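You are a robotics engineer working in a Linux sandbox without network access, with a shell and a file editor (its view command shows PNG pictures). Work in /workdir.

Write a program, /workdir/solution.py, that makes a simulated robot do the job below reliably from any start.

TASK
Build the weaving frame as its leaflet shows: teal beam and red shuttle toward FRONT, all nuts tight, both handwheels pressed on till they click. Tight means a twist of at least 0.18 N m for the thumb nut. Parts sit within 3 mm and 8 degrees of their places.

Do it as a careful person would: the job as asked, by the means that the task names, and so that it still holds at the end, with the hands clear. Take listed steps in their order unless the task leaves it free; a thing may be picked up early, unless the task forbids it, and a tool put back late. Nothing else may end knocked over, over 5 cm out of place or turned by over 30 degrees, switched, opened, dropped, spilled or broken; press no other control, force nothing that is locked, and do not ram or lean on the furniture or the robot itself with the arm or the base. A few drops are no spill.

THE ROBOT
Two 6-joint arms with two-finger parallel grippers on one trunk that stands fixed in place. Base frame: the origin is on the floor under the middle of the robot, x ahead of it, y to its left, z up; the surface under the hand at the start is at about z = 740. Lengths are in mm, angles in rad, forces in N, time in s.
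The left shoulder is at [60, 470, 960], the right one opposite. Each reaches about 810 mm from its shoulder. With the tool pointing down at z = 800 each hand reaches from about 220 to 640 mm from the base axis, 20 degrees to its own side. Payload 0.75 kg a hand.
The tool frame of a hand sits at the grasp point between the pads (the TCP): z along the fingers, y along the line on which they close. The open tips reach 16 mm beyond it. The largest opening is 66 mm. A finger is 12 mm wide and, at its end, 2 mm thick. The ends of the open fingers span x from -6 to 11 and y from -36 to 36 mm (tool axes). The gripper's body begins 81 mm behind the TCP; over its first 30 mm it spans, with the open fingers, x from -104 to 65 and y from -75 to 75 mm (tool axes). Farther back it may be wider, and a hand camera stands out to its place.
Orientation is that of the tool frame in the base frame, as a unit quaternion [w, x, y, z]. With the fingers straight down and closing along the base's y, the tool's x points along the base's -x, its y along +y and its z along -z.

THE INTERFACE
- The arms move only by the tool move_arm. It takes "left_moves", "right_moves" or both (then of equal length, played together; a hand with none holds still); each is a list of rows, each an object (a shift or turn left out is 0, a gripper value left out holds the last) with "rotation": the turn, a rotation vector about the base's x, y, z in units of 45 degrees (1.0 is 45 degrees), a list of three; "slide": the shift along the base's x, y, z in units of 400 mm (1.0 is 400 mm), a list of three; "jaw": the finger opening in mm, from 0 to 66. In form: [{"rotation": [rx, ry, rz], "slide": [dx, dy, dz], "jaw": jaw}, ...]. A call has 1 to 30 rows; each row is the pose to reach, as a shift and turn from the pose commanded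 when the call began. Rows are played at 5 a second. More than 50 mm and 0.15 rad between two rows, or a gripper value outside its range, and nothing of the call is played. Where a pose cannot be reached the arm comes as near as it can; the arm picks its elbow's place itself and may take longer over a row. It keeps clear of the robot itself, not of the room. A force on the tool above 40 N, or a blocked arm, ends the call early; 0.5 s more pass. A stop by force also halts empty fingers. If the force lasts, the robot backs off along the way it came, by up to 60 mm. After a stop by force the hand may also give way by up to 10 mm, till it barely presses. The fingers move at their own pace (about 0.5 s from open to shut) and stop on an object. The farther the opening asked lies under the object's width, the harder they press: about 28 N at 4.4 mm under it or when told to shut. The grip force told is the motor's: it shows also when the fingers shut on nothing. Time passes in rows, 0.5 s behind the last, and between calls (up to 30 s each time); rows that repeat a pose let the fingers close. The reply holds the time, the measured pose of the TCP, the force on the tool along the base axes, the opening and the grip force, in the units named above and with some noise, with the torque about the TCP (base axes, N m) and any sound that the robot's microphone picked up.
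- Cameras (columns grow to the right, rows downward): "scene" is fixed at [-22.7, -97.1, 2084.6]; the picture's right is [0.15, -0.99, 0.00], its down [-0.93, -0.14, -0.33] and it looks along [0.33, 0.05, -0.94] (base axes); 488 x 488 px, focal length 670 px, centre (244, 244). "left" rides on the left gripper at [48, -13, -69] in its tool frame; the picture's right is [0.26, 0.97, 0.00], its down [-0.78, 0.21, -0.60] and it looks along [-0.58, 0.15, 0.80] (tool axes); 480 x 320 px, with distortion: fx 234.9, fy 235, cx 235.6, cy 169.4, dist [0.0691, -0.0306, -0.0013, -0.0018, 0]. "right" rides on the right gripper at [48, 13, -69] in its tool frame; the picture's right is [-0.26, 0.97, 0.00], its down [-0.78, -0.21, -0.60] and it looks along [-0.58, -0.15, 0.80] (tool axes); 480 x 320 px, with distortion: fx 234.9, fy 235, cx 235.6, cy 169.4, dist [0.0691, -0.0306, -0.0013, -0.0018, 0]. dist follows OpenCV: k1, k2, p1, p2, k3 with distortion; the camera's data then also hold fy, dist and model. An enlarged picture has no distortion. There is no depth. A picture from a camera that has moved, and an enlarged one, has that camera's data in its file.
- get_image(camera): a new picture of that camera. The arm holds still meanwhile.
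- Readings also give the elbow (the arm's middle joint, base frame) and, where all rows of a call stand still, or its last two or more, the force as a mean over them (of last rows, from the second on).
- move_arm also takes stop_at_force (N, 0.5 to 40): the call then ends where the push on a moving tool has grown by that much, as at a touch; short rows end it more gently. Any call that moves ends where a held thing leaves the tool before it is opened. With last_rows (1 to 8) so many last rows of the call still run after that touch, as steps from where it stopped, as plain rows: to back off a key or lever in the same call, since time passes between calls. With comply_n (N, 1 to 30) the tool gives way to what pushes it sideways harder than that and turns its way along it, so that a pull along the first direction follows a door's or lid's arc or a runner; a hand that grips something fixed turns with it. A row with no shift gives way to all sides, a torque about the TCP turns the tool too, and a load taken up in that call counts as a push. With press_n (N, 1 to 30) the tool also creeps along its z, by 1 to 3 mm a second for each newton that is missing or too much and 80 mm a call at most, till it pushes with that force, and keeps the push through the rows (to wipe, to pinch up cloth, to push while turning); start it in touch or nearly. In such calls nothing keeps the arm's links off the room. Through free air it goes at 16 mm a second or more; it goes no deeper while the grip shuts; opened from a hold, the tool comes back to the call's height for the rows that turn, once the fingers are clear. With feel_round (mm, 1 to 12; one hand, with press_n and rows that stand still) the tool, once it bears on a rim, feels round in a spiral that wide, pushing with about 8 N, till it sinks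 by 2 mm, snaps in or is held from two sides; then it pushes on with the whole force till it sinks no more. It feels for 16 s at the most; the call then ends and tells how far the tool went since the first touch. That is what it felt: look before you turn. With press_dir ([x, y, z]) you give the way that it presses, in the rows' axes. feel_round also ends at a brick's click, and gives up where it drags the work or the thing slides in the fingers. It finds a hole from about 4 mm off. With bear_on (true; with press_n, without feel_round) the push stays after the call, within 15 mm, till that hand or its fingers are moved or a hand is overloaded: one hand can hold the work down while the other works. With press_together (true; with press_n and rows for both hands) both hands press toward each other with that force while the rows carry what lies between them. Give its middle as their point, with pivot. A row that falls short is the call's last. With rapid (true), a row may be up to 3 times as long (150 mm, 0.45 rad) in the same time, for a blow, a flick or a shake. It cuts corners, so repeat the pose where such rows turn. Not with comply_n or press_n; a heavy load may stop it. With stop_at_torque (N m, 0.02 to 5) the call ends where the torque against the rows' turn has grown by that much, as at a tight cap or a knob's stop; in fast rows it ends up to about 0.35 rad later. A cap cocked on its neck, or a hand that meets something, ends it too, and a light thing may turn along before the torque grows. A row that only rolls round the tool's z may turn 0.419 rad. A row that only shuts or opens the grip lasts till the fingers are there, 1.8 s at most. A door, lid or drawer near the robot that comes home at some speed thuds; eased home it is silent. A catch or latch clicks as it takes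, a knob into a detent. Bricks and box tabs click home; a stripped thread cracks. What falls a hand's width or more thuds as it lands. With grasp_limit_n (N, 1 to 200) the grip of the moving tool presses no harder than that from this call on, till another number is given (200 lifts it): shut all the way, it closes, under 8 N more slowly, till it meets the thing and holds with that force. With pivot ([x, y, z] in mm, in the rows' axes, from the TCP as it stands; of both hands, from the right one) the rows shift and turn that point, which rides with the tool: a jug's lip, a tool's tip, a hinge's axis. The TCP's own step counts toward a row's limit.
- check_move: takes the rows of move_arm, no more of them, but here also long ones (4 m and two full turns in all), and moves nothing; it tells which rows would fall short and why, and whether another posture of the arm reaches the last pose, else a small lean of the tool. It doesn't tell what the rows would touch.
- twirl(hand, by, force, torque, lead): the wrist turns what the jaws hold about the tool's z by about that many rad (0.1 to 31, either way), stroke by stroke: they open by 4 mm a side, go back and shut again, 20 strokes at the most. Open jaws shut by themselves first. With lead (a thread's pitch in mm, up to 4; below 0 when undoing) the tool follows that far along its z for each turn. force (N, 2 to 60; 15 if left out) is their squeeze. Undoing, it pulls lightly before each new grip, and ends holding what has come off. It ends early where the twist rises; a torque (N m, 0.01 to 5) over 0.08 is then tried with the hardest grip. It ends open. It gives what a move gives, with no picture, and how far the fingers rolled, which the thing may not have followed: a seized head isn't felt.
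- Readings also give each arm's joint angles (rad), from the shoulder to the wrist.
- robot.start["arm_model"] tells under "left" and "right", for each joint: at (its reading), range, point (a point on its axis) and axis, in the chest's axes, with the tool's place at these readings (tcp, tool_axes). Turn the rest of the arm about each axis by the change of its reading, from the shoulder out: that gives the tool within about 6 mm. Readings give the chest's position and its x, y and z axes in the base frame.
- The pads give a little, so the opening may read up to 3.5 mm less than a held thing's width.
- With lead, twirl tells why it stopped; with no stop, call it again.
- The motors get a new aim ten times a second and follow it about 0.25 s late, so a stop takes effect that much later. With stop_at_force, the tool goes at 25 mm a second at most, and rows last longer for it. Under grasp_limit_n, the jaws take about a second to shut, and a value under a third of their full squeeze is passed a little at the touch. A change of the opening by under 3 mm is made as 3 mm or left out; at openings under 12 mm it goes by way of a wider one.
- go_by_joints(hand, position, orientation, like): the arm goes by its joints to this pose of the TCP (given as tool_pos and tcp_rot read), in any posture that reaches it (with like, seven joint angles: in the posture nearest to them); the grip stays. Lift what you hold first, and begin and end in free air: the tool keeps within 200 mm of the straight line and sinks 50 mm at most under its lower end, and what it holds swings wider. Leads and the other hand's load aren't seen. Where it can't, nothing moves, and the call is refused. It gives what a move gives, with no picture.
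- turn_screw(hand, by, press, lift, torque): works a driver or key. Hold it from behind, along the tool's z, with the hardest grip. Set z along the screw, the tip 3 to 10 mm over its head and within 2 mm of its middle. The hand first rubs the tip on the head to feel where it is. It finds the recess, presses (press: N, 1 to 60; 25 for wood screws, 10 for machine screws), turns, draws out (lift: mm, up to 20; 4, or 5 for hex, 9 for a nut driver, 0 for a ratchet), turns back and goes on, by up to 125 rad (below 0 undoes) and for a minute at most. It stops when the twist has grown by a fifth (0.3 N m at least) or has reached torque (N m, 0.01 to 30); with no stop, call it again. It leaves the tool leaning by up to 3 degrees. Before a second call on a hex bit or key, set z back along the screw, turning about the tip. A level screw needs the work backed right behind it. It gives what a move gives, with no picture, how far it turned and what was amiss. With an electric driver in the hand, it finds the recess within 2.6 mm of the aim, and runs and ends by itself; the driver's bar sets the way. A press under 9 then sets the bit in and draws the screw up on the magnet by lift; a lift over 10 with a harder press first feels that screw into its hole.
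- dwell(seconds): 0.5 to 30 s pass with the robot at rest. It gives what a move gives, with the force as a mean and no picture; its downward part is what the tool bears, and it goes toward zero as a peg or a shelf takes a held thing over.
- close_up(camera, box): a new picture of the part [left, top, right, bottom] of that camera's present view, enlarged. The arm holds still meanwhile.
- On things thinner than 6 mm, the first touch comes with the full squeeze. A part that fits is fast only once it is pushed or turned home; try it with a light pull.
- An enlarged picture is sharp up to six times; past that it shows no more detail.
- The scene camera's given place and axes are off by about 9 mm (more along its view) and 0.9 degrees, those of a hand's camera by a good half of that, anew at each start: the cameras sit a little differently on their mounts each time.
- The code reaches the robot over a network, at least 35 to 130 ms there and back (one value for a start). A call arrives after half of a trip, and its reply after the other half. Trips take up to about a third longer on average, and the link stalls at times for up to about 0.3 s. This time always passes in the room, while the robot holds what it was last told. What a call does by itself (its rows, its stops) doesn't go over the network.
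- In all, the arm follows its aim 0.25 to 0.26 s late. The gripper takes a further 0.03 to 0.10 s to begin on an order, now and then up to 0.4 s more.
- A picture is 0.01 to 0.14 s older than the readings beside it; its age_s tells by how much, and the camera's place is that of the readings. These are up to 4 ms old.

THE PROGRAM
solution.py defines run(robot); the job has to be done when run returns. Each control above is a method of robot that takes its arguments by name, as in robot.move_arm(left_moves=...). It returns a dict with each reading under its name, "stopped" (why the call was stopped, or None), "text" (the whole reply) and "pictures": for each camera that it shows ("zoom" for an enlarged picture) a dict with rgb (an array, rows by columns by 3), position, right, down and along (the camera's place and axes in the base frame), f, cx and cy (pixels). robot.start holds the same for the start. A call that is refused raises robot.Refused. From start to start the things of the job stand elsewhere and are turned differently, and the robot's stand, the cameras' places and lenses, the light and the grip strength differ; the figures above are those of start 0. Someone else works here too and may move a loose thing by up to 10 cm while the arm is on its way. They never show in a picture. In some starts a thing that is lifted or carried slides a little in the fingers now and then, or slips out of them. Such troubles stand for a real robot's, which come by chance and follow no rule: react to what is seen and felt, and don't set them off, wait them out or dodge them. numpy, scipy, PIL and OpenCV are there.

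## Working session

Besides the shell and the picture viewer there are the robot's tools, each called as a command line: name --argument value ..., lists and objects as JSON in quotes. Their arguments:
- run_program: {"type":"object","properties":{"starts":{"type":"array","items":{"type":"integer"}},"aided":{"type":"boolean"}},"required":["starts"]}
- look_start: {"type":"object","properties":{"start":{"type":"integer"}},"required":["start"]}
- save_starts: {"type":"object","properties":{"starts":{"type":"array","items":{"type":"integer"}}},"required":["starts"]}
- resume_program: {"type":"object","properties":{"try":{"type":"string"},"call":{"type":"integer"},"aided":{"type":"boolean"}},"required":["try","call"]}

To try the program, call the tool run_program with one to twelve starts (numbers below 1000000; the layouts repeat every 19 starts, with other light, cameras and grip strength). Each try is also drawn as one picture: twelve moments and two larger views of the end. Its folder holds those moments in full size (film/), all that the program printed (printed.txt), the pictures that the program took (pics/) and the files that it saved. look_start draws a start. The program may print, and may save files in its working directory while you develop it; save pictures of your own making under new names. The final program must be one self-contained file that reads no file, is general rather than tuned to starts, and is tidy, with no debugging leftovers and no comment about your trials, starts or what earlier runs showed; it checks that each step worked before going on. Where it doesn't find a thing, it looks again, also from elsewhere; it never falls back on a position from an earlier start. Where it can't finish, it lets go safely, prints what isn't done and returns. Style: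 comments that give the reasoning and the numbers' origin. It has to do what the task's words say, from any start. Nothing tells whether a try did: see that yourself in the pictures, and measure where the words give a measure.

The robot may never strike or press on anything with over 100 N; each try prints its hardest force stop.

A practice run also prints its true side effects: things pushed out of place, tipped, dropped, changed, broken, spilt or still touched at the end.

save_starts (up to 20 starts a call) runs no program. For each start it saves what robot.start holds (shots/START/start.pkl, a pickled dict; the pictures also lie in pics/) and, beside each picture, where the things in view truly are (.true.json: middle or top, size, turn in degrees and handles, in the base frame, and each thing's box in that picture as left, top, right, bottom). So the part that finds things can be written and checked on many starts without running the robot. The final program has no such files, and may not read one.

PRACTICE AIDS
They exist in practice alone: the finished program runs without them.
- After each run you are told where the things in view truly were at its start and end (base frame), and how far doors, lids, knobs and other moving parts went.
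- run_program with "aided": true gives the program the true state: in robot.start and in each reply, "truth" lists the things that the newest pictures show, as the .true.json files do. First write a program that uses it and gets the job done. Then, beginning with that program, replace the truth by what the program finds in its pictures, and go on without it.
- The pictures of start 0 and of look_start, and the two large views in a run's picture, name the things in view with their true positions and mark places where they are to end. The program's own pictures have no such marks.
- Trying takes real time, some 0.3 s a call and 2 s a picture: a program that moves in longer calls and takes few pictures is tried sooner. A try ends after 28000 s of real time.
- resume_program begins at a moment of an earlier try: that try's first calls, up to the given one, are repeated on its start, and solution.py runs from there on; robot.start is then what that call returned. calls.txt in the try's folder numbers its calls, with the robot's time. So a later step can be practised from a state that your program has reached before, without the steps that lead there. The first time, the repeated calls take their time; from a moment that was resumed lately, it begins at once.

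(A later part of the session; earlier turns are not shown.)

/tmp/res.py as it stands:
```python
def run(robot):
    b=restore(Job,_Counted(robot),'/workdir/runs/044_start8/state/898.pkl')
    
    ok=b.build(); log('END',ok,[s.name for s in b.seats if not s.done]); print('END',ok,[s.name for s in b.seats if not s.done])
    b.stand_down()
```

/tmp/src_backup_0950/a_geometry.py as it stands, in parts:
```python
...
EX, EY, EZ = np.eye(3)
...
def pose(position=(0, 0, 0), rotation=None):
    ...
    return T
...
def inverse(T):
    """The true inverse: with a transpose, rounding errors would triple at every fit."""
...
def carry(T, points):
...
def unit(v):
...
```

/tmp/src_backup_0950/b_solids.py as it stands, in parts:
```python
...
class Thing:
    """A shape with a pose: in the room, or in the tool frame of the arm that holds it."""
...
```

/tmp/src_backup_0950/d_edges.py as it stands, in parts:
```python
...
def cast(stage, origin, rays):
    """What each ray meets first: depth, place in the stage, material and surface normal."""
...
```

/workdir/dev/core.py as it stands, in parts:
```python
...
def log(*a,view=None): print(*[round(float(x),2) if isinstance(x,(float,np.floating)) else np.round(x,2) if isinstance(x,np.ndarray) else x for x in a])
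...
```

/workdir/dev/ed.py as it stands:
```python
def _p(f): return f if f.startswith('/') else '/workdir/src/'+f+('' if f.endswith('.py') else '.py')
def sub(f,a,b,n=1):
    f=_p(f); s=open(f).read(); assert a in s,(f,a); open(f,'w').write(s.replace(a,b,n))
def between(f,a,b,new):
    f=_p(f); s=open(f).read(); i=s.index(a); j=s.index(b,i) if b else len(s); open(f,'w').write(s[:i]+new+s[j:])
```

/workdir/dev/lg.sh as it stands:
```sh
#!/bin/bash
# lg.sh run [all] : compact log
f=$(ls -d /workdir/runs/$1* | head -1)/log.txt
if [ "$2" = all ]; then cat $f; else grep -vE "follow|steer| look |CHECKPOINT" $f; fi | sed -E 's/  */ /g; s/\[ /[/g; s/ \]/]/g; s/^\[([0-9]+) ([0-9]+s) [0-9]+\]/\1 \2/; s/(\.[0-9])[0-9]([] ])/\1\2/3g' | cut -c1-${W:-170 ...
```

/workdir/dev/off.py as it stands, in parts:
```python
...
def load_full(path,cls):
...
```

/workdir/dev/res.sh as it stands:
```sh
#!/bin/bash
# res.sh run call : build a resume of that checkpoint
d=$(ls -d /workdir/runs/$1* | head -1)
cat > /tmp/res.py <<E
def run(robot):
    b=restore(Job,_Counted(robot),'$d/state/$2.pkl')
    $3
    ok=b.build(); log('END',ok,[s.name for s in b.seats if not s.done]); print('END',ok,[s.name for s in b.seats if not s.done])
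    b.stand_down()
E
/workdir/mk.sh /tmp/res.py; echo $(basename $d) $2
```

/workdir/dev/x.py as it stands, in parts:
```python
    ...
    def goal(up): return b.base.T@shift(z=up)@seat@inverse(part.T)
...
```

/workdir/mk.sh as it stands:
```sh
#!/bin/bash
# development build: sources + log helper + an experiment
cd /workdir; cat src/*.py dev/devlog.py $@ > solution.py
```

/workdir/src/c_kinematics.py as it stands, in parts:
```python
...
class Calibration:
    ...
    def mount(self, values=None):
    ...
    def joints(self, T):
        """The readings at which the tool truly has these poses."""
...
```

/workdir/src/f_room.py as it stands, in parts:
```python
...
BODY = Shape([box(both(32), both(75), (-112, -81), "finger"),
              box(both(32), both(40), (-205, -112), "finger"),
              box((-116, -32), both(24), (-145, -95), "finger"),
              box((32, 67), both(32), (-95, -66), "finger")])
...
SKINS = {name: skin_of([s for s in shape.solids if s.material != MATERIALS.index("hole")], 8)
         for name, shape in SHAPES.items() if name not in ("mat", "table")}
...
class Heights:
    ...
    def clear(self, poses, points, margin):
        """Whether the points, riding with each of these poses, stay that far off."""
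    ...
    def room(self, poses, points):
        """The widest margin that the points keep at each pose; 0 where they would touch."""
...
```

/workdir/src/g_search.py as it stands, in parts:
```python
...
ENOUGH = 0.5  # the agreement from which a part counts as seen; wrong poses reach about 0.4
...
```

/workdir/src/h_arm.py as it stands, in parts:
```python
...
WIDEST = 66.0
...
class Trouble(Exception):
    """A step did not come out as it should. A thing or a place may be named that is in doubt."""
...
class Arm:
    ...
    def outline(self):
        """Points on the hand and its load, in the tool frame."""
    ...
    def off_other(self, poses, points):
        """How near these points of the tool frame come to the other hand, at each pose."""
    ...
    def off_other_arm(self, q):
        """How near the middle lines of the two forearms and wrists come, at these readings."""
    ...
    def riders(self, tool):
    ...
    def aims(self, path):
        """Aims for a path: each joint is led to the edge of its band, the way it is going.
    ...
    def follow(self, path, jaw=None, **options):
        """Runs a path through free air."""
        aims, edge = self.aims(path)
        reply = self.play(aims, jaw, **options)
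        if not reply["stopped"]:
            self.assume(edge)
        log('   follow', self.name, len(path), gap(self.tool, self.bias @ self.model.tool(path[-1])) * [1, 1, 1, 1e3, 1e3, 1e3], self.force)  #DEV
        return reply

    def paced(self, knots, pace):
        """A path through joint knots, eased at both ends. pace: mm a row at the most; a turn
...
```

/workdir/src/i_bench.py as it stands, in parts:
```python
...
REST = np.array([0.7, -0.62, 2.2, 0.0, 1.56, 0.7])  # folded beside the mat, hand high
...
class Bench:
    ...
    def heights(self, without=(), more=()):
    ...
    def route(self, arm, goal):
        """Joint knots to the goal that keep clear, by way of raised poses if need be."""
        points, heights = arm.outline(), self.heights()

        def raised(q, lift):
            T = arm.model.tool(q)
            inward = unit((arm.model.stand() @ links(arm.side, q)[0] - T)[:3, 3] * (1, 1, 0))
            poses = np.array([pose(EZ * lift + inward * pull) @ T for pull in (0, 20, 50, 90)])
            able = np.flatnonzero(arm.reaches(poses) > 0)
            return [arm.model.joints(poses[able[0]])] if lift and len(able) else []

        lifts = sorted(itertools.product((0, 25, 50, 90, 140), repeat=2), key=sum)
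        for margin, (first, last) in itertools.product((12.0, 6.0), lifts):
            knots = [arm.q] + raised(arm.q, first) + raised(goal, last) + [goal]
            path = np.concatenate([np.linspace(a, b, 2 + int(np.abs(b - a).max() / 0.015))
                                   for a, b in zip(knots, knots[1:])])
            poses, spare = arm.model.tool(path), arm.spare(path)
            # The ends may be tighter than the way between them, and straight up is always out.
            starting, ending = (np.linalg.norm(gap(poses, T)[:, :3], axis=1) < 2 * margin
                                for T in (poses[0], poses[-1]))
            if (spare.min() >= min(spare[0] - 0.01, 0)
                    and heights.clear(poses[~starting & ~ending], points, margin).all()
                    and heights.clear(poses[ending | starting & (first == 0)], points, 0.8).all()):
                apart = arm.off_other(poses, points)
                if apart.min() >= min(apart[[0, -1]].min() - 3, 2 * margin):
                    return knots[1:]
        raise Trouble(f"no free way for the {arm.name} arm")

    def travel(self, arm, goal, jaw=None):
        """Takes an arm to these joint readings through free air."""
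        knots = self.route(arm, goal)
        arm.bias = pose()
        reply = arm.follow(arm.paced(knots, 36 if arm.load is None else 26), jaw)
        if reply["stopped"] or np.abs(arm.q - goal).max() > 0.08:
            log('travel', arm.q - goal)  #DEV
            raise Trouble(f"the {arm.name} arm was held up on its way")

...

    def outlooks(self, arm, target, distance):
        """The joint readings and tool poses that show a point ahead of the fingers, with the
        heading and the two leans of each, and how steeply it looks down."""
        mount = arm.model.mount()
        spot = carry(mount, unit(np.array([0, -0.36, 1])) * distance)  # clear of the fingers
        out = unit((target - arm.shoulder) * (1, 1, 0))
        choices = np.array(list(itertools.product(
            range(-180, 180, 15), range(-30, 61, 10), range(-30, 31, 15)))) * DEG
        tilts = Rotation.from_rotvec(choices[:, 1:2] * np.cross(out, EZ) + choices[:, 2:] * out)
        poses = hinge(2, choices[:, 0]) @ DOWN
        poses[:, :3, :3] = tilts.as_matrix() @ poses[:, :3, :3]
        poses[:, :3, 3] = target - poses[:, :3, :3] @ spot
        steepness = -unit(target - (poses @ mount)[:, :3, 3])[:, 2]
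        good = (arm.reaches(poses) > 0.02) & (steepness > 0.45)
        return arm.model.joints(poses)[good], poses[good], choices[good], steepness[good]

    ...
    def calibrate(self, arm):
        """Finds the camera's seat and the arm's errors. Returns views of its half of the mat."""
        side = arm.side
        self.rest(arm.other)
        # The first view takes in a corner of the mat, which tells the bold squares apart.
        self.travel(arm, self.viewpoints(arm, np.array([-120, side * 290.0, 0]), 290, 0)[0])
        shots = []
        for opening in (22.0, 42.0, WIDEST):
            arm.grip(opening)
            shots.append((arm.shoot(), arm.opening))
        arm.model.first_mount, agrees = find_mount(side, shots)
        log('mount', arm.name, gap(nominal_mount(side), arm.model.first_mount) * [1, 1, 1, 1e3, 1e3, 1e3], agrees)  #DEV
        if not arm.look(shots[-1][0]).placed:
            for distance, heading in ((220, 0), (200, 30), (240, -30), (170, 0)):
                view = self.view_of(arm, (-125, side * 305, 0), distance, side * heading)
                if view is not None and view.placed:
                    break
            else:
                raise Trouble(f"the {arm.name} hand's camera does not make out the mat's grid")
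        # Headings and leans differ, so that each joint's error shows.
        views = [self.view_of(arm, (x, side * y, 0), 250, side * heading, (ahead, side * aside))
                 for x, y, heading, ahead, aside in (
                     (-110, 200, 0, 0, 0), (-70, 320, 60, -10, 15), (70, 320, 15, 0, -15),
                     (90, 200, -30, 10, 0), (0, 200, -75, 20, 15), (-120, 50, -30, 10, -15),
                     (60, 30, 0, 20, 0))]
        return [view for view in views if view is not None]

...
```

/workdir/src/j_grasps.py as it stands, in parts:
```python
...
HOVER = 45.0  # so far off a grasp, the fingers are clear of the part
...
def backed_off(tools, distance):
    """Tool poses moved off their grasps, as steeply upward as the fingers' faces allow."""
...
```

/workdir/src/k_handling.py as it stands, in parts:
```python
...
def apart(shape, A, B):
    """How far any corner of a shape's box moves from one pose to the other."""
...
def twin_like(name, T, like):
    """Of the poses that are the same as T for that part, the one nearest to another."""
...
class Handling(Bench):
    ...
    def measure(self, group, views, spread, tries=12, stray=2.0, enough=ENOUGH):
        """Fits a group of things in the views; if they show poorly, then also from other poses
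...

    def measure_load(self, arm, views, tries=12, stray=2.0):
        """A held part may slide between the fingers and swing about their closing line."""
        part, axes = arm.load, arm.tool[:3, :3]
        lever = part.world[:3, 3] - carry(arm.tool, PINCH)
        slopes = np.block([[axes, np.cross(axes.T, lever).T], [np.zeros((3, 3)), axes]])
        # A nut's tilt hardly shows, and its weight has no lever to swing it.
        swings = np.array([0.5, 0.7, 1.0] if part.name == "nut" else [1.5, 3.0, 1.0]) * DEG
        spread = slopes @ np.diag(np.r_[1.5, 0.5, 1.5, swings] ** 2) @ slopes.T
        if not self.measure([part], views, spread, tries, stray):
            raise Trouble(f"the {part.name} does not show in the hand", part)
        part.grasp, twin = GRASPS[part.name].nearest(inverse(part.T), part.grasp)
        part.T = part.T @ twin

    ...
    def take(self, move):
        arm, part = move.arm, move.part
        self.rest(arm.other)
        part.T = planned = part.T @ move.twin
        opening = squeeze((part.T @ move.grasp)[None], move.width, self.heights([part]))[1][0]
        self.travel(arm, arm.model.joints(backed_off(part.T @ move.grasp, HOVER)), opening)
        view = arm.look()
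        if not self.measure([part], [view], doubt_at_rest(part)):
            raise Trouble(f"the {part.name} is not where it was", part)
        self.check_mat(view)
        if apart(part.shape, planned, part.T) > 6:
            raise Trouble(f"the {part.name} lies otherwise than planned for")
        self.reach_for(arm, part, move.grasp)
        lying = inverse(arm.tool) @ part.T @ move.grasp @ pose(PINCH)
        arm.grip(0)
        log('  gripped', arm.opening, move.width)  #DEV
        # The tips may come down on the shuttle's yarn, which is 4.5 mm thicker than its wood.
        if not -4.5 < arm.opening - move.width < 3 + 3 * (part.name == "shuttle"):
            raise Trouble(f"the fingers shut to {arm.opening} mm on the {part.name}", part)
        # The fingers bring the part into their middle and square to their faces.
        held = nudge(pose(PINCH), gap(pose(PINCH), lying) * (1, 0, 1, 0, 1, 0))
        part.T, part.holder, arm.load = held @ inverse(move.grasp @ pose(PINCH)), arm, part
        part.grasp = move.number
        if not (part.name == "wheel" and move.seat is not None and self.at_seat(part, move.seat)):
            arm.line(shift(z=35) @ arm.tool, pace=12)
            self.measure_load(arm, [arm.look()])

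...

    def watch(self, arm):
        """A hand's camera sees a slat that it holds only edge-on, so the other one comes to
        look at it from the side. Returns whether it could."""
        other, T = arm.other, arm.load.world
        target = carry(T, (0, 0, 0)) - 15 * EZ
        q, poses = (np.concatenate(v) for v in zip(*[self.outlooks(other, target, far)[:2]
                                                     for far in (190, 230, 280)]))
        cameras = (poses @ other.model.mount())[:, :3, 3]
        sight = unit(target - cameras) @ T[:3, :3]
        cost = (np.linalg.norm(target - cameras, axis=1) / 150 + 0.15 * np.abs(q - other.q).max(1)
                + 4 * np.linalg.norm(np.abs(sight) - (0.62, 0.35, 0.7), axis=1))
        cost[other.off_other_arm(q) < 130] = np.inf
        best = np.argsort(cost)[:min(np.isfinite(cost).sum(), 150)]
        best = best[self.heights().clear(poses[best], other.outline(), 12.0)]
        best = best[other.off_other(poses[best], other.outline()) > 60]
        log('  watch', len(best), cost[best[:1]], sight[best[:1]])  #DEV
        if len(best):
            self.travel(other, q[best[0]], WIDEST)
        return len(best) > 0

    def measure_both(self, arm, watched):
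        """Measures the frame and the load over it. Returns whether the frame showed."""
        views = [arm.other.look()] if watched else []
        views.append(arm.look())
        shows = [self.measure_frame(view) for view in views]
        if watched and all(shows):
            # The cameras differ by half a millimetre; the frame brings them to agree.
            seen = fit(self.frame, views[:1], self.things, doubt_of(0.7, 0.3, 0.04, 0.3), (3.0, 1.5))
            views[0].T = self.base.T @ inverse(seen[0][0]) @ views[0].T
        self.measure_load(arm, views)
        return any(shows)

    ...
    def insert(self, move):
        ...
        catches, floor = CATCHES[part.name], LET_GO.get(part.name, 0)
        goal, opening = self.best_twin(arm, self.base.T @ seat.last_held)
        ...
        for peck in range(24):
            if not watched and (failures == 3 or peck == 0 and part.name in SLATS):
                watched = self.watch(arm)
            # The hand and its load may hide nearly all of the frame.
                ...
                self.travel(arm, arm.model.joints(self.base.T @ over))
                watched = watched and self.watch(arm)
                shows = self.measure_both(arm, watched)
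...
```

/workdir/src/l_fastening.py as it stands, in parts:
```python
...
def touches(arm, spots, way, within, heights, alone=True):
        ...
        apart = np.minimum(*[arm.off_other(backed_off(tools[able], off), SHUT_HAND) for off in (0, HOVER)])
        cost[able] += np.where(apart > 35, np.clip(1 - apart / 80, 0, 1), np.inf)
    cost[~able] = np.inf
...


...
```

View /workdir/pics/a.png

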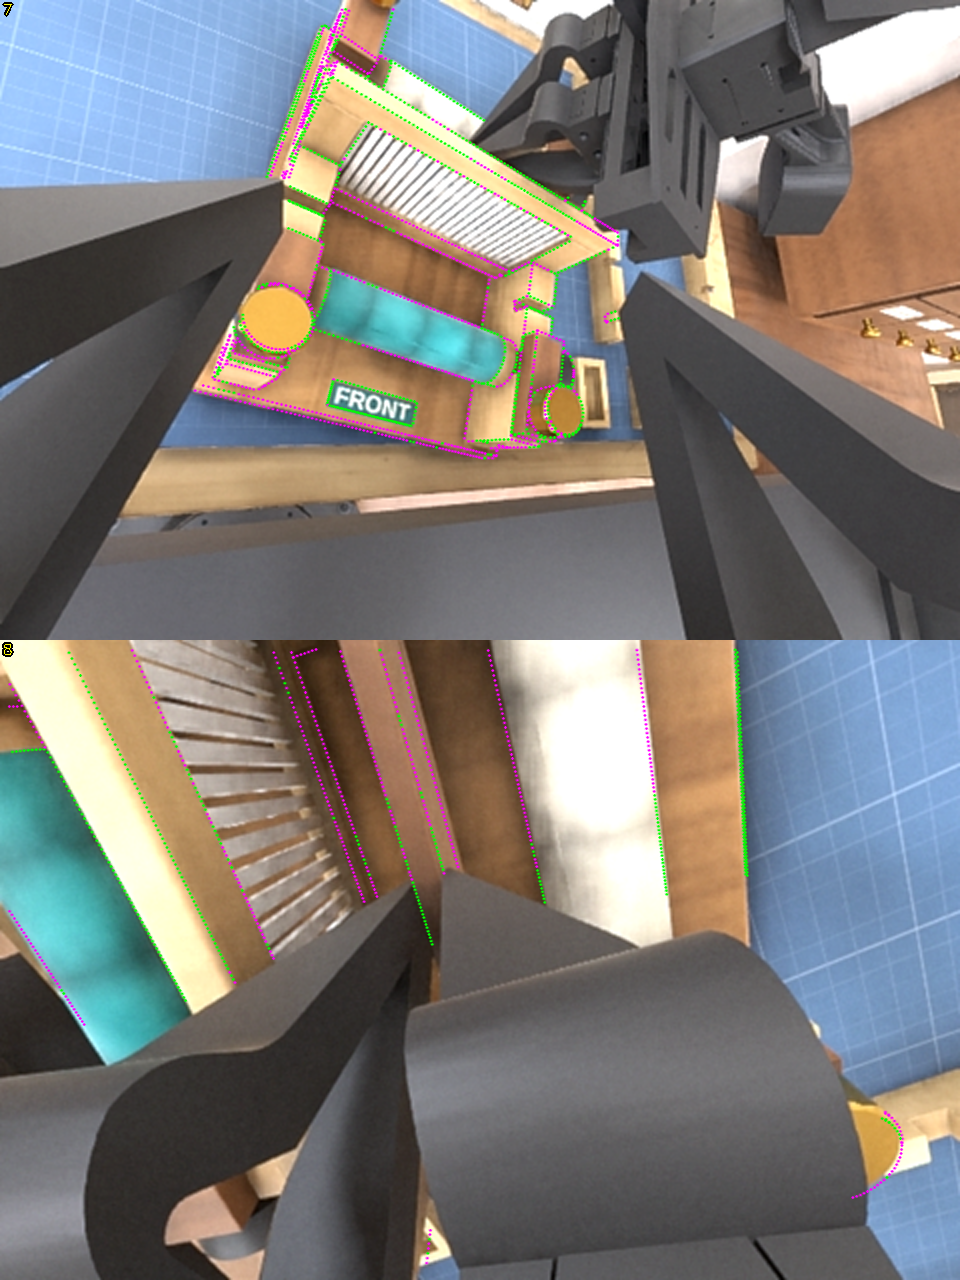

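```bash
cd /workdir/dev; grep -n "def cast" -A22 ../src/d_edges.py; grep -n "rest(\|self.travel(" ../src/*.py
```

```text
73:def cast(stage, origin, rays):
74-    """What each ray meets first: depth, place in the stage, material and surface normal."""
75-    depth = np.full(len(rays), 1e5)
76-    which, material = np.full((2, len(rays)), UNKNOWN)
77-    normal = np.zeros((len(rays), 3))
78-    ways = unit(rays)
79-
80-    def meets(towards, radius, subset):
81-        far = np.linalg.norm(towards)
82-        return far <= radius or ways[subset] @ towards > np.sqrt(far ** 2 - radius ** 2)
83-
84-    everyone = np.arange(len(rays))
85-    for k, (thing, T) in enumerate(stage):
86-        shape = thing.shape
87-        near = everyone[meets(carry(T, shape.middle) - origin, shape.radius, everyone)].ravel()
88-        if not len(near):
89-            continue
90-        start = (origin - T[:3, 3]) @ T[:3, :3]
91-        for solid, centre, radius in zip(shape.solids, carry(T, shape.centres), shape.radii):
92-            chosen = near[meets(centre - origin, radius, near)].ravel()
93-            if not len(chosen):
94-                continue
95-            slope = rays[chosen] @ (T[:3, :3] @ solid.normals.T)
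../src/d_edges.py:153:    def nearest(self, predicted, blur):
../src/d_edges.py:232:            found, weight = marks.nearest(slopes @ step, blur[:, None])
../src/d_edges.py:247:        _, weight = marks.nearest(slopes @ step, np.maximum(0.6 * marks.scale, 1.3)[:, None])
../src/e_locate.py:108:        found, weight = lines.nearest(slopes @ step, 2.0)
../src/i_bench.py:70:    def rest(self, arm):
../src/i_bench.py:72:            self.travel(arm, REST)
../src/i_bench.py:104:                self.rest(arm.other)
../src/i_bench.py:105:                self.travel(arm, goals[0], WIDEST if arm.load is None else None)
../src/i_bench.py:112:        self.rest(arm.other)
../src/i_bench.py:114:        self.travel(arm, self.viewpoints(arm, np.array([-120, side * 290.0, 0]), 290, 0)[0])
../src/j_grasps.py:34:    def nearest(self, tool, number):
../src/k_handling.py:22:def doubt_at_rest(part, mm=2.0):
../src/k_handling.py:120:        part.grasp, twin = GRASPS[part.name].nearest(inverse(part.T), part.grasp)
../src/k_handling.py:180:        self.rest(arm.other)
../src/k_handling.py:183:        self.travel(arm, arm.model.joints(backed_off(part.T @ move.grasp, HOVER)), opening)
../src/k_handling.py:185:        if not self.measure([part], [view], doubt_at_rest(part)):
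../src/k_handling.py:250:        self.travel(arm, arm.model.joints(shift(z=30) @ goal @ inverse(part.T)))
../src/k_handling.py:259:        if not self.measure([part], [arm.look()], doubt_at_rest(part, 2.5)):
../src/k_handling.py:279:            self.travel(other, q[best[0]], WIDEST)
../src/k_handling.py:313:        self.travel(arm, arm.model.joints(self.base.T @ over))
../src/k_handling.py:322:                self.travel(arm, arm.model.joints(self.base.T @ over))
../src/k_handling.py:356:        shows = self.measure([part], views, doubt_at_rest(part, 1.2) + doubt_of(0, 1.3, 0, 0))
../src/l_fastening.py:71:            self.rest(arm.other)
../src/l_fastening.py:72:            self.travel(arm, arm.model.joints(backed_off(tool, HOVER)), 40)
../src/l_fastening.py:124:        self.travel(arm, arm.model.joints(backed_off(tool, HOVER)))
../src/l_fastening.py:175:            self.travel(arm, arm.model.joints(tool_at(24)))
../src/m_dragging.py:241:        self.rest(arm.other)
../src/m_dragging.py:242:        self.travel(arm, arm.model.joints(backed_off(self.base.T @ grasp, HOVER)), opening)
../src/n_job.py:150:            if view is not None and self.measure([part], [view], doubt_at_rest(part), 6):
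../src/n_job.py:183:        self.rest(arm)
```

```bash
cd /workdir/dev; cat > /tmp/e7.py <<'EOF'
from ed import *
between('i_bench','    def travel(self','    def outlooks(','''    def travel(self, arm, goal, jaw=None, alone=True):
        """Takes an arm to these joint readings through free air. Unless both are to work
        together, the other one first goes to its rest."""
        if alone:
            try:
                self.rest(arm.other)
            except Trouble:  # this one may be in its way
                self.rest(arm)
                self.rest(arm.other)
        knots = self.route(arm, goal)
        arm.bias = pose()
        reply = arm.follow(arm.paced(knots, 36 if arm.load is None else 26), jaw)
        if reply["stopped"] or np.abs(arm.q - goal).max() > 0.08:
            log('travel', arm.q - goal)  #DEV
            raise Trouble(f"the {arm.name} arm was held up on its way")

    def rest(self, arm):
        if np.abs(arm.q - REST).max() > 0.1:
            self.travel(arm, REST, alone=False)

''')
sub('i_bench','''                self.rest(arm.other)
                self.travel(arm, goals[0]''','''                self.travel(arm, goals[0]''')
sub('i_bench','''        self.rest(arm.other)
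        # The first view''','''        # The first view''')
sub('i_bench','''                apart = arm.off_other(poses, points)
                if apart.min() >= min(apart[[0, -1]].min() - 3, 2 * margin):
''','''                hands, arms = arm.off_other(poses, points), arm.off_other_arm(path) - 80
                if all(room.min() >= min(room[0] - 3, 2 * margin) for room in (hands, arms)):
''')
sub('k_handling','''        self.rest(arm.other)
        part.T = planned''','''        part.T = planned''')
sub('l_fastening','''            self.rest(arm.other)
''','')
sub('m_dragging','''        self.rest(arm.other)
''','')
sub('l_fastening','self.travel(arm, arm.model.joints(backed_off(tool, HOVER)))\n        return tool','self.travel(arm, arm.model.joints(backed_off(tool, HOVER)), alone=False)\n        return tool')
sub('l_fastening','''        cost[able] += np.where(apart > 35,''','''        apart = np.minimum(apart, arm.off_other_arm(arm.model.joints(tools[able])) - 75)
        cost[able] += np.where(apart > 35,''')
between('k_handling','    def watch(self, arm):','    def measure_both(','''    def watch(self, arm, goal):
        """A hand's camera sees a slat that it holds only edge-on, so the other one comes to
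        look at it from the side, where nothing hides its goal. Returns whether it could."""
        other, part = arm.other, arm.load
        target = carry(goal, part.shape.middle * (1, 1, 0)) + 25 * EZ
        q, poses = (np.concatenate(v) for v in zip(*[self.outlooks(other, target, far)[:2]
                                                     for far in (190, 230, 280)]))
        cameras = (poses @ other.model.mount())[:, :3, 3]
        sight = unit(target - cameras) @ goal[:3, :3]
        cost = (np.linalg.norm(target - cameras, axis=1) / 150 + 0.15 * np.abs(q - other.q).max(1)
                + 4 * np.linalg.norm(np.abs(sight) - (0.62, 0.35, 0.7), axis=1))
        tool = goal @ inverse(part.T)
        stage = [(thing, thing.T) for thing in self.frame] + [(Thing("body", BODY), tool)] + arm.riders(tool)[:1]
        points = carry(goal, SKINS[part.name][::5])
        cells = np.rint(6 * sight) @ (400, 20, 1)
        for cell in np.unique(cells):
            camera = cameras[cells == cell].mean(0)
            cost[cells == cell] += 8 * np.mean(cast(stage, camera, points - camera)[0] < 0.98)
        cost[other.off_other_arm(q) < 130] = np.inf
        best = np.argsort(cost)[:min(np.isfinite(cost).sum(), 600)]
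        best = best[self.heights().clear(poses[best], other.outline(), 12.0)]
        best = best[other.off_other(poses[best], other.outline()) > 60]
        log('  watch', len(best), cost[best[:1]], sight[best[:1]])  #DEV
        if len(best):
            self.travel(other, q[best[0]], WIDEST, alone=False)
        return len(best) > 0

''')
sub('k_handling','watched = self.watch(arm)','watched = self.watch(arm, self.base.T @ place)')
sub('k_handling','watched and self.watch(arm)','watched and self.watch(arm, self.base.T @ place)')
sub('k_handling','''    def measure_load(self, arm, views, tries=12, stray=2.0):''','''    def measure_load(self, arm, views, tries=12, stray=2.0, enough=ENOUGH):''')
sub('k_handling','self.measure([part], views, spread, tries, stray):','self.measure([part], views, spread, tries, stray, enough):')
sub('k_handling','''        self.measure_load(arm, views)
        return any(shows)''','''        self.measure_load(arm, views, enough=0.38)  # against the frame, wood shows poorly
        return any(shows)''')
sub('h_arm','''        aims, edge = self.aims(path)
''','''        aims, edge = self.aims(path)
        # An arm that has been pushed away may stand more than a row's length off its aim.
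        aims[:1] = np.linspace(self.aim, aims[0], 2 + int(np.abs(aims[0] - self.aim).max() / 0.07))[1:]
''')
EOF
PYTHONPATH=. python /tmp/e7.py; cat > t50.py <<'EOF'
from off import *
import core
b=load_full(glob.glob('/workdir/runs/046*/state/930.pkl')[0],Job)
a=b.arms[1]; b.travel=lambda *a,**k:None
g=twin_like('shed stick',b.base.T@b.seats[-1].T,a.load.world)
t=time.time(); b.watch(a,g); print(time.time()-t)
print(b.arms[0].off_other_arm(b.arms[0].q[None]))
EOF
python t50.py
```

```text
  watch 76 [2.01] [[-0.62  0.34 -0.71]]
0.291917085647583
[262.59504467]
```

```bash
cd /workdir/dev; cat >> t50.py <<'EOF'
def tr(arm,q,*a,**k):
    c=arm.model.camera(q)[:3,3]; print('cam in base',carry(inverse(b.base.T),c).round())
    pts=carry(g,SKINS['shed stick'][::5]); st=[(t,t.T) for t in b.frame]; print(cast(st,c,pts-c)[0].round(2))
b.travel=tr; b.watch(a,g); print(carry(inverse(b.base.T),b.arms[0].model.camera(b.arms[0].q)[:3,3]).round(), (inverse(b.base.T)@g).round(1))
EOF
python t50.py
```

```text
  watch 76 [2.01] [[-0.62  0.34 -0.71]]
0.2840101718902588
[262.59504467]
  watch 76 [2.01] [[-0.62  0.34 -0.71]]
cam in base [-144.   94.  272.]
[     1.03      1.06      1.03      1.05      1.1       1.15      1.18      1.1       1.1       1.15      1.21      1.12      1.11      1.15      1.14      1.08      1.06      1.08      1.03
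      1.15      1.11      1.15      1.12      1.15      1.14 100000.        1.04      1.05      1.14      1.15      1.18      1.23      1.14      1.15      1.21      1.22      1.14      1.15
      1.14      1.08      1.06      1.11      1.11      1.15      1.15      1.14      1.12      1.11      1.15      1.13      1.11      1.14      1.07      1.11      1.15      1.11      1.15
      1.11      1.11      1.11      1.14      1.12      1.11      1.15      1.13      1.11      1.13      1.01]
[-150.   94.  264.] [[-1. -0. -0. 30.]
 [ 0. -1.  0. -0.]
 [ 0. -0.  1. 49.]
 [ 0.  0.  0.  1.]]
```

```bash
cd /workdir/dev; sed -n 95,108p ../src/d_edges.py; cat > /tmp/e8.py <<'EOF'
from ed import *
sub('k_handling','''            cost[cells == cell] += 8 * np.mean(cast(stage, camera, points - camera)[0] < 0.98)''','''            met = cast(stage, camera, unit(points - camera))[0]
            cost[cells == cell] += 8 * np.mean(met < np.linalg.norm(points - camera, axis=1) - 4)''')
EOF
PYTHONPATH=. python /tmp/e8.py; python t50.py | grep -v "^ *\[\? *1\.\|100000"
```

```text
            slope = rays[chosen] @ (T[:3, :3] @ solid.normals.T)
            slope[slope == 0] = 1e-12
            cross = (solid.offsets - solid.normals @ start) / slope
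            entries = np.where(slope < 0, cross, -1e9)
            entry = entries.max(1)
            leave = np.where(slope > 0, cross, 1e9).min(1)
            hit = (entry > 1) & (entry < leave) & (entry < depth[chosen])
            rows = chosen[hit]
            depth[rows], which[rows], material[rows] = entry[hit], k, solid.material
            normal[rows] = solid.normals[entries[hit].argmax(1)] @ T[:3, :3].T
    return depth, which, material, normal


def outline(view, shape, T, spacing):
  watch 194 [3.87] [[ 0.41  0.62 -0.67]]
0.2789626121520996
[262.59504467]
  watch 194 [3.87] [[ 0.41  0.62 -0.67]]
cam in base [145. 172. 262.]
[-150.   94.  264.] [[-1. -0. -0. 30.]
 [ 0. -1.  0. -0.]
 [ 0. -0.  1. 49.]
 [ 0.  0.  0.  1.]]
```

```bash
cd /workdir; dev/res.sh 044 898
```

```text
044_start8 898
```

resume_program --try "044_start8" --call 898

```text
start 8: the program ran to its end; ended at 3306 s after 1875 calls; force stops 0; side effects: none; picture: runs/047_start8/film.png
truly, at the start (base frame, mm): frame base middle [415.0, 20.0, 790.0], turned -90.0 degrees; frame side middle [420.0, 175.0, 771.0], turned -91.0 degrees; frame side middle [420.0, 237.0, 771.0], turned -89.0 degrees; teal cloth beam middle [407.0, -232.0, 771.0], turned 0.0 degrees; cream warp beam middle [473.0, -232.0, 771.0], turned 0.0 degrees; bearing cap middle [320.0, 298.0, 760.0], turned -103.0 degrees; bearing cap middle [505.0, 404.0, 750.0], turned 76.0 degrees; bearing cap middle [397.0, 361.0, 760.0], turned 168.0 degrees; bearing cap middle [523.0, 290.0, 759.0], turned -51.0 degrees; heddle middle [528.0, -225.0, 796.0], turned -90.0 degrees; shed stick middle [352.0, -225.0, 773.0], turned -90.0 degrees; red stick shuttle middle [305.0, -225.0, 773.0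], turned -90.0 degrees; handwheel middle [246.0, -130.0, 772.0], turned -161.0 degrees; handwheel middle [246.0, -200.0, 772.0], turned -161.0 degrees; thumb nut middle [255.0, 290.0, 757.0], turned -90.0 degrees; thumb nut middle [255.0, 228.0, 757.0], turned -90.0 degrees
truly, at the end (base frame, mm): frame base middle [329.0, -5.0, 790.0], turned -102.0 degrees; frame side middle [314.0, -73.0, 787.0], turned -102.0 degrees; frame side middle [345.0, 63.0, 787.0], turned -102.0 degrees; teal cloth beam middle [263.0, 2.0, 796.0], turned -12.0 degrees; cream warp beam middle [392.0, -26.0, 796.0], turned -11.0 degrees; bearing cap middle [236.0, -56.0, 813.0], turned 78.0 degrees; bearing cap middle [392.0, -92.0, 813.0], turned -100.0 degrees; bearing cap middle [266.0, 79.0, 813.0], turned 77.0 degrees; bearing cap middle [423.0, 46.0, 813.0], turned -102.0 degrees; heddle middle [330.0, -4.0, 816.0], turned -103.0 degrees; shed stick middle [354.0, -220.0, 773.0], turned -90.0 degrees; red stick shuttle middle [300.0, 1.0, 806.0], turned -103.0 degrees; handwheel middle [374.0, -108.0, 796.0], turned 167.0 degrees; handwheel middle [244.0, -79.0, 796.0], turned 167.0 degrees; thumb nut middle [407.0, -94.0, 830.0], turned -21.0 degrees; thumb nut middle [437.0, 43.0, 830.0], turned 9.0 degrees
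Trouble: the shed stick does not go in.
Trouble: the shed stick does not go in.
Trouble: the shed stick does not go in.
Trouble: the shed stick does not go in.
Trouble: the shed stick does not go in.
Trouble: the shed stick does not go in.
Trouble: the shed stick has turned too far in the fingers.
Trouble: the shed stick does not go in.
Trouble: the shed stick does not go in.
Trouble: the shed stick does not go in.
Trouble: the shed stick does not go in.
Trouble: the shed stick does not go in.
Trouble: the shed stick does not go in.
Trouble: the shed stick does not go in.
Trouble: the shed stick does not go in.
END False ['shed stick']
```

```bash
cd /workdir; W=170 dev/lg.sh 047 all | head -110
```

```text
898 0s CHECKPOINT 898
898 0s MOVE shed stick right 3.39 to [30. 0.] lean [0. -0.26 -0.9]
900 1331s follow left 36 [1.43 -1.36 -0.6 5.7 -0.6 -6.1] [-0.5 0. -1.6]
901 1333s follow right 10 [-2.09 -1.84 -2.9 -7.5 4.2 3.9] [2.5 1.8 -1.1]
902 1333s #1 look right True [0.3 0.2 0.3 0.2 -1.1 1.] 3
902 1333s measure shed stick 1 tries 2 0.72 [0.38 0.5 -0.0 0.6 103.2 0.7]
902 1333s odd 80.56
903 1335s follow right 6 [2.27 1.19 -0.1 -3.9 -1.7 -10.2] [1.5 0.3 1.4]
903 1335s steer [2. 1.16 -4.18 -3.9 -1.7 -10.2] [-1.7 -4.8 -1. 6.5 -2.4 -6.] [1.5 0.3 1.4]
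904 1336s steer [0.17 0.64 -4.1 -3.9 2.8 -3.8] [-2.3 -6.2 -1.2 9.4 -0.2 -7.5] [0.4 0.7 2.8]
905 1337s reached [0.1 -0.25 -1.]
906 1338s gripped 4.8 6
907 1340s follow right 5 [-0.49 0.42 1.0 3.5 -1.4 5.2] [0.0 -0.2 -2.6]
908 1340s #2 look right True [-0.7 -0.1 -0.2 -0.1 -1.8 0.7] 4
908 1340s measure shed stick 1 tries 0 0.81 [-0.09 0.0 -0.2 3.4 2.5 3.7]
909 1343s follow right 15 [-0.93 0.21 2.5 4.4 1.2 -3.6] [0.7 0.7 1.2]
909 1343s watch 123 [4.93] [[0.46 0.5 -0.6]]
911 1352s follow left 35 [0.28 0.35 -0.1 0.2 -7.1 3.4] [-6.6 2.6 -0.7]
912 1352s #3 look left True [-0.8 0.6 0. 0.3 0.6 2.4] 5
913 1352s #4 look right True [0.4 0.5 -0.3 -0.6 2. -0.1] 2
913 1352s measure base 16 tries 0 0.78 [0.27 -0.4 0. -0.2 0.1 -1.6]
913 1352s measure base 16 tries 0 0.57 [0.31 0.0 0.0 0.0 0.1 1.0]
913 1352s measure shed stick 1 tries 6 0.63 [-0.14 -0.4 0.9 9.2 14.0 -4.7]
913 1352s peck 0 height 35.49 False [0.74 0.4 -35.4 0.0 -15.9 -1.0]
914 1354s follow right 1 [-0.19 0.39 -0.8 -1.1 -2.3 9.0] [-0.2 0.6 0.8]
914 1354s steer [-0.17 0.37 -2. -1.1 -2.3 9.0] [4.3 -7.0 -1. -2.0 -2.4 6.] [-0.2 0.6 0.8]
915 1355s steer [0.51 1.05 -1.7 3.9 -3.9 7.0] [3.5 -6.7 -1.0 0.9 -7.1 -0.7] [-0.4 -0.6 1.1]
916 1356s steer [-0.72 -0.53 -2. -3.9 0.7 7.8] [3.9 -6.7 -4.5 0.3 3.1 -5.1] [0.9 1. 0.4]
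917 1356s steer [0.6 0.33 -2. 1.47 -1.6 -3.3] [3.4 -5.3 -4.9 -0.1 -0.9 0.1] [0.3 0.2 1.2]
918 1357s steer [0.41 0.12 -2. 0.5 -0.8 -3.1] [3.4 -3.7 -6.2 -1.1 -0.8 2.6] [0.8 1.4 0.9]
919 1358s steer [0.62 0.13 -2. 0.2 -0.5 -3.5] [3.1 -2.0 -9.5 -2.2 1.3 5.6] [0.4 1.4 1.6]
920 1359s steer [0.72 0.53 -2. 1.7 -1.3 -3.4] [3.3 -1.2 -11.2 -3.6 0.2 8.6] [0. 0. 0.9]
921 1360s steer [-0.1 0.48 -2. 0.31 3.9 -3.6] [3.0 1.3 -16.1 -0.8 5.4 10.5] [-0.1 -0.4 1.1]
922 1361s lowered 13.57 of 15.5 owed 0 [0.99 0.3 -13.5 4.3 0.3 -4.] [-0.8 -1.9 1.6]
923 1361s #5 look left True [-0.7 0.4 -0. -1.9 -1. 1.9] 2
924 1361s #6 look right True [-0. 0.4 -0.1 -0.9 1.2 -0.4] 1
924 1361s measure base 16 tries 0 0.76 [-0.19 -0.0 0.0 -0.1 0.1 -1.2]
924 1361s measure base 16 tries 0 0.67 [0.17 -0.0 -0.0 -0.0 0.1 -1.3]
924 1361s measure shed stick 1 tries 12 0.51 [-0.5 -0.99 0.0 -18.6 20.6 14.2]
924 1361s peck 1 height 13.81 True [1.39 0.9 -13.8 24.0 -19.2 -21.8]
925 1363s follow right 4 [0.54 1.5 -0.86 -0.3 3.5 -0.6] [1.6 1.7 -1.6]
926 1364s follow right 4 [-1.32 -1.48 -2.4 -7.6 2.7 -4.6] [1.2 1.2 0.6]
926 1364s steer [-1.38 -1.74 -0.9 -7.6 2.7 -4.6] [4.2 -16.7 -1. -1.6 -2.4 4.4] [1.2 1.2 0.6]
927 1365s steer [0.71 0.55 -2. 3.2 -4.3 -4.0] [3.2 -16.1 -2.4 -0.0 -7.3 5.1] [0.3 -1.7 0.8]
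928 1366s steer [1.54 1.37 -0.9 8.4 -8.6 -2.7] [2.9 -17.1 -2.6 -0.9 -14.0 6.1] [-2.1 -2.5 0.2]
929 1367s steer [-0.25 0.1 -2. 2.66 -2.7 6.5] [2.6 -15.5 -2.3 2.1 -12.5 -2.7] [0.2 -0.5 0.4]
930 1368s steer [-1.48 -1.67 -0.9 -5.3 2.3 8.0] [2.6 -14.2 -3.8 2.6 -1.3 -8.3] [1.3 0.9 0.0]
931 1369s steer [0.24 -0.34 -2. -0.1 -1.8 0.0] [2.5 -13.5 -7.8 0.4 1.7 -4.9] [0.9 2. 1.4]
932 1369s steer [0.38 0.07 -2. 0.6 -2.3 -1.6] [2.8 -10.5 -9.7 -1.6 1.2 -2.1] [0.0 0.8 0.9]
933 1370s steer [0.15 -0.27 -2. -0.6 -1.1 -1.6] [2.7 -8.0 -9.7 -2.3 0.7 -0.8] [-0.0 1. 1.4]
934 1371s steer [0.01 0.98 -2. 7.4 -0.2 -0.7] [1.9 -10.5 -10.1 3.5 -0.7 -3.7] [-1.3 -1.1 0.9]
935 1372s steer [0.19 1.61 -1.2 11.2 -2.2 -0.2] [2.1 -11.5 -10.3 6.3 -5.0 -4.9] [-0.9 -3.2 0.2]
936 1373s steer [0.78 0.14 -2. 5.2 -4.7 -1.6] [2.1 -10.2 -10.0 2.2 -6.9 -1.9] [-2. -1.8 1.3]
937 1374s lowered 14.3 of 15.5 owed 0.6 [1.04 0.31 -14.3 7.6 -6.3 -3.2] [-1.8 -1.9 0.9]
938 1374s #7 look left True [-0.7 0.3 -0.1 -2. 0.1 1.6] 3
939 1374s #8 look right True [0.2 0.6 -0.1 -1.4 2.5 -0.4] 3
939 1374s measure base 16 tries 0 0.78 [-0.23 0.1 0.0 -0.2 0.1 1.2]
939 1374s measure base 16 tries 0 0.64 [0.13 -0.2 -0.0 -0. 0.1 -2.9]
939 1374s measure shed stick 1 tries 11 0.53 [-0.13 0.1 -0.1 30.0 2.8 -2.1]
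939 1374s peck 2 height 14.19 False [0.5 -1.03 -14.1 -23.6 -7.0 -2.6]
939 1374s steer [0.5 -0.93 -1.89 -23.6 -7.0 -3.4] [1.5 -14.2 -6.5 1.1 -7.9 0.6] [-1.8 -1.9 0.9]
940 1376s steer [0.91 -0.68 -1.7 -22.1 -5.4 -3.3] [0.2 -12.1 -10.1 0.4 -4.3 2.2] [-3.2 -3.5 -0.3]
941 1376s steer [0.99 -0.58 -1.7 -21.1 -5.5 -3.6] [0.0 -10.5 -10.0 -3.2 -5.9 5.9] [-1.4 -1.3 1.3]
942 1377s steer [1.09 -0.73 -1.5 -19.6 -3.2 -0.1] [-1.8 -8.3 -10.2 -2.4 -6.8 2.6] [-0.6 -0.1 1.1]
943 1378s steer [0.78 -0.7 -1.91 -18.5 -2.5 -0.2] [-1.8 -9.3 -9.9 -6. -6.0 4.3] [-0.8 -0.3 1.4]
944 1379s steer [0.91 -0.68 -1.7 -17.4 -3.3 -0.1] [-1.9 -10.6 -10.6 -10.0 -4.1 5.9] [-2. -1.6 1.3]
945 1380s steer [0.67 -1.06 -1.4 -15.2 4.1 -4.4] [-4.7 -8.7 -11.1 -5.7 -2.2 6.0] [-0.8 1.3 1.1]
946 1380s lowered 6.21 of 7.0 owed 1.67 [0.9 0.2 -6.2 -7.5 4.8 -2.2] [-1.8 -1.5 1.2]
947 1380s #9 look left True [-0.6 0.4 -0.2 -2.1 0.5 1.7] 3
948 1380s #10 look right True [0.4 0.4 -0.3 -2. 3.1 -1.] 2
948 1380s measure base 16 tries 0 0.74 [-0.16 0.0 0.0 -0.1 0.1 2.4]
948 1380s measure base 16 tries 0 0.68 [0.18 0.0 -0.0 -0.0 0.0 -1.3]
948 1380s measure shed stick 1 tries 9 0.57 [-3.08 0.4 0.3 32.1 116.8 -8.1]
948 1380s peck 3 height 6.64 True [3.64 -0.4 -6.6 -38.9 -111.8 7.3]
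949 1383s follow right 5 [1.17 2.14 2.9 14.4 -9.7 8.2] [-0.3 -0.0 -2.4]
950 1385s follow right 7 [0.56 -0.62 1.2 -9.6 3.1 -8.1] [1.7 1.8 -0.2]
950 1385s steer [0.49 -0.95 -1.8 -9.6 3.1 -8.1] [4.2 -12.1 -1. -3.5 -2.4 6.] [1.7 1.8 -0.2]
951 1386s steer [0.11 -0.06 -2. -6.8 6.9 -5.5] [3.4 -9.0 -4.8 -0.0 0.5 6.8] [1.4 1.8 0.1]
952 1387s steer [1.48 2.27 -0.7 4.9 0.2 -4.5] [3.2 -9.6 -4.4 -0.6 -11.7 10.8] [-0.8 -3.3 0.1]
953 1388s steer [-0.31 -0.08 -2. -7.1 6.9 8.5] [2.5 -8.1 -4.5 3.5 -8.0 -2.1] [-0.6 0.5 0.4]
954 1388s steer [0.34 -0.4 -2. -8. 4.71 6.7] [2.3 -5.6 -4.7 1. -8.8 -5.6] [-0.5 -0.3 0.6]
955 1389s steer [0.24 -0.47 -2. -6.8 6.1 0.0] [2.4 -3.0 -4.4 -1.1 -9.8 -2.6] [-0.4 -0.1 0.1]
956 1390s steer [0.38 -0.44 -2. -3.9 5.7 -0.7] [1.9 -5.6 -4. -1.4 -8.5 -2.4] [-1.5 -1.4 0.3]
957 1391s steer [0.14 -0. -2. -1.25 6.8 -2.7] [1.9 -4.1 -4.2 -1.5 -9.6 0.3] [-1.6 -0.5 1.6]
958 1392s steer [0.17 0.31 -2. 0.8 7.2 -3.2] [1.6 -3.3 -5.0 -0.4 -10.4 2.3] [-3.3 -3.9 2.7]
959 1392s steer [0.14 0.36 -1.9 2.1 8.2 -1.4] [0.8 -1.6 -4.8 2.1 -13.0 1.1] [-2. -3.1 2.2]
960 1393s steer [0.04 0.26 -1.7 2.1 8.2 -1.3] [0.9 0.6 -4.1 2.1 -16.1 2.5] [-3.7 -6.8 6.4]
961 1394s lowered 16.55 of 15.5 owed 7.23 [0.0 0.1 -16.5 2.3 8.7 -1.7] [-5.4 -6.9 7.7]
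962 1394s #11 look left True [-0.3 0.4 0.1 -1.9 0.2 1.4] 1
963 1394s #12 look right True [0.1 0.2 -0.1 -1. 2.2 -0.2] 1
963 1394s measure base 16 tries 0 0.73 [-0.17 -0.0 0. -0.2 0.1 1.5]
963 1394s measure base 16 tries 0 0.63 [0.08 0.0 0.0 0.0 0.3 -0.3]
963 1394s measure shed stick 1 tries 7 0.62 [0.31 1.2 0.1 40.3 -5.0 9.5]
963 1394s peck 4 height 16.77 True [-1.15 -1.5 -16.7 -37.8 14.8 -10.7]
964 1396s follow right 4 [-0.3 -1.2 -0.67 5.99 -5.5 0.1] [0.3 -1.2 -2.5]
965 1398s follow right 4 [-0.18 1.06 0.2 -0.6 5.1 -1.3] [-0. -1.4 1.1]
965 1398s steer [-0.34 1.04 -1.8 -0.6 5.1 -1.3] [4.2 -7.0 -7.0 -3.7 -2.4 6.] [-0. -1.4 1.1]
966 1399s steer [0.52 1.14 -1.5 3.4 3.8 -0.4] [2.4 -9.3 -7.2 0.8 -5.5 2.9] [-1.8 -2.8 -0.2]
967 1400s steer [0.9 1.53 -1.13 7.1 1.5 -0.9] [2.3 -11.1 -6.9 0.5 -11.1 4.4] [-2.3 -5.0 -0.0]
968 1400s steer [-0.5 -0.39 -2. -1.19 6.9 0.8] [2.4 -9.8 -5.9 1.7 -8.3 2.5] [-1.7 -2.3 0.9]
969 1401s steer [-0.73 -1.48 -1.2 -5.6 9.2 1.0] [1.8 -7.4 -6.9 3.0 -2.1 -0.] [0.7 -1.5 0.5]
970 1402s steer [-0.56 -1.62 -1.1 -5.6 9.3 0.7] [1.4 -6.5 -6.9 3.0 2.5 -1.4] [-0.3 -2. -0.0]
971 1403s steer [0.7 0.89 -1.77 6.9 2.3 2.3] [1.5 -9.6 -6. 2.1 -4.0 -2.5] [-1.3 -3.2 -0.0]
972 1404s steer [0.9 1.21 -1.33 9.7 0.5 1.8] [1.6 -10.7 -5.6 0.9 -8.8 -2.6] [-2.9 -3.5 1.7]
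973 1404s steer [0.56 0.85 -1.6 8.2 1.9 1.6] [1.6 -8.6 -5.4 0.4 -12.9 -2.9] [-2.2 -2.9 0.9]
974 1405s lowered 12.96 of 15.5 owed 0 [0.41 0.8 -12.9 10.4 3.6 -0.3] [-1.2 -2.6 3.3]
975 1405s #13 look left True [-0.3 0.3 0. -1.5 -0.1 1.4] 1
976 1405s #14 look right True [0.1 0.3 -0.2 -1. 2.6 -0.8] 2
976 1405s measure base 16 tries 0 0.7 [-0.13 0.01 -0.0 -0.2 0.1 1.7]
976 1405s measure base 16 tries 0 0.68 [0.21 0.0 0.0 0.1 0.4 -0.3]
```

```bash
cd /workdir/dev; cat t45.py; python v.py 047 7 8 9 10 s=1 raw; cp ../pics/a.png ../pics/b.png; python t45.py 047 "shed stick" 7 8
```

```text
from core import *
run=glob.glob('/workdir/runs/'+sys.argv[1]+'*')[0]; ims=[]; name=sys.argv[2]
for n in sys.argv[3:]:
    v=load_view(f'{run}/views/{int(n):03d}.pkl')
    c=[(t,T) for t,T in v.stage(v.things) if t.name==name]
    t,T=min(c,key=lambda p:np.linalg.norm(p[1][:3,3]-carry(v.T,(0,0,100))))
    P,_,m=fit([t],[v],v.things,doubt_of(1.5,1.5,2,2),(6.,3.,1.5),[T]); print(n,round(m,2),(gap(T,P[0])*[1,1,1,1e3,1e3,1e3]).round(1),P[0][:3,3].round(1))
    t.T=P[0]; v.riders=[(a,P[0] if a is t else b) for a,b in v.riders]
    u=v.project(P[0][:3,3]).astype(int); h=75
    ov=overlay(v,v.things,sc=3,gain=1.6,only=[name])
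    ov=np.pad(ov,((300,300),(300,300),(0,0))); ims.append(ov[300+3*(u[1]-h):300+3*(u[1]+h),300+3*(u[0]-h):300+3*(u[0]+h)])
sheet(ims,'/workdir/pics/a.png',cols=3,labels=sys.argv[3:])
7 0.61 [  0.3   0.6  -0.5   3.8 -26.5  12.1] [-19.9   0.6  63.1]
8 0.47 [-0.   0.  -0.1  3.2 10.2  7. ] [-19.7   1.1  63.5]
```

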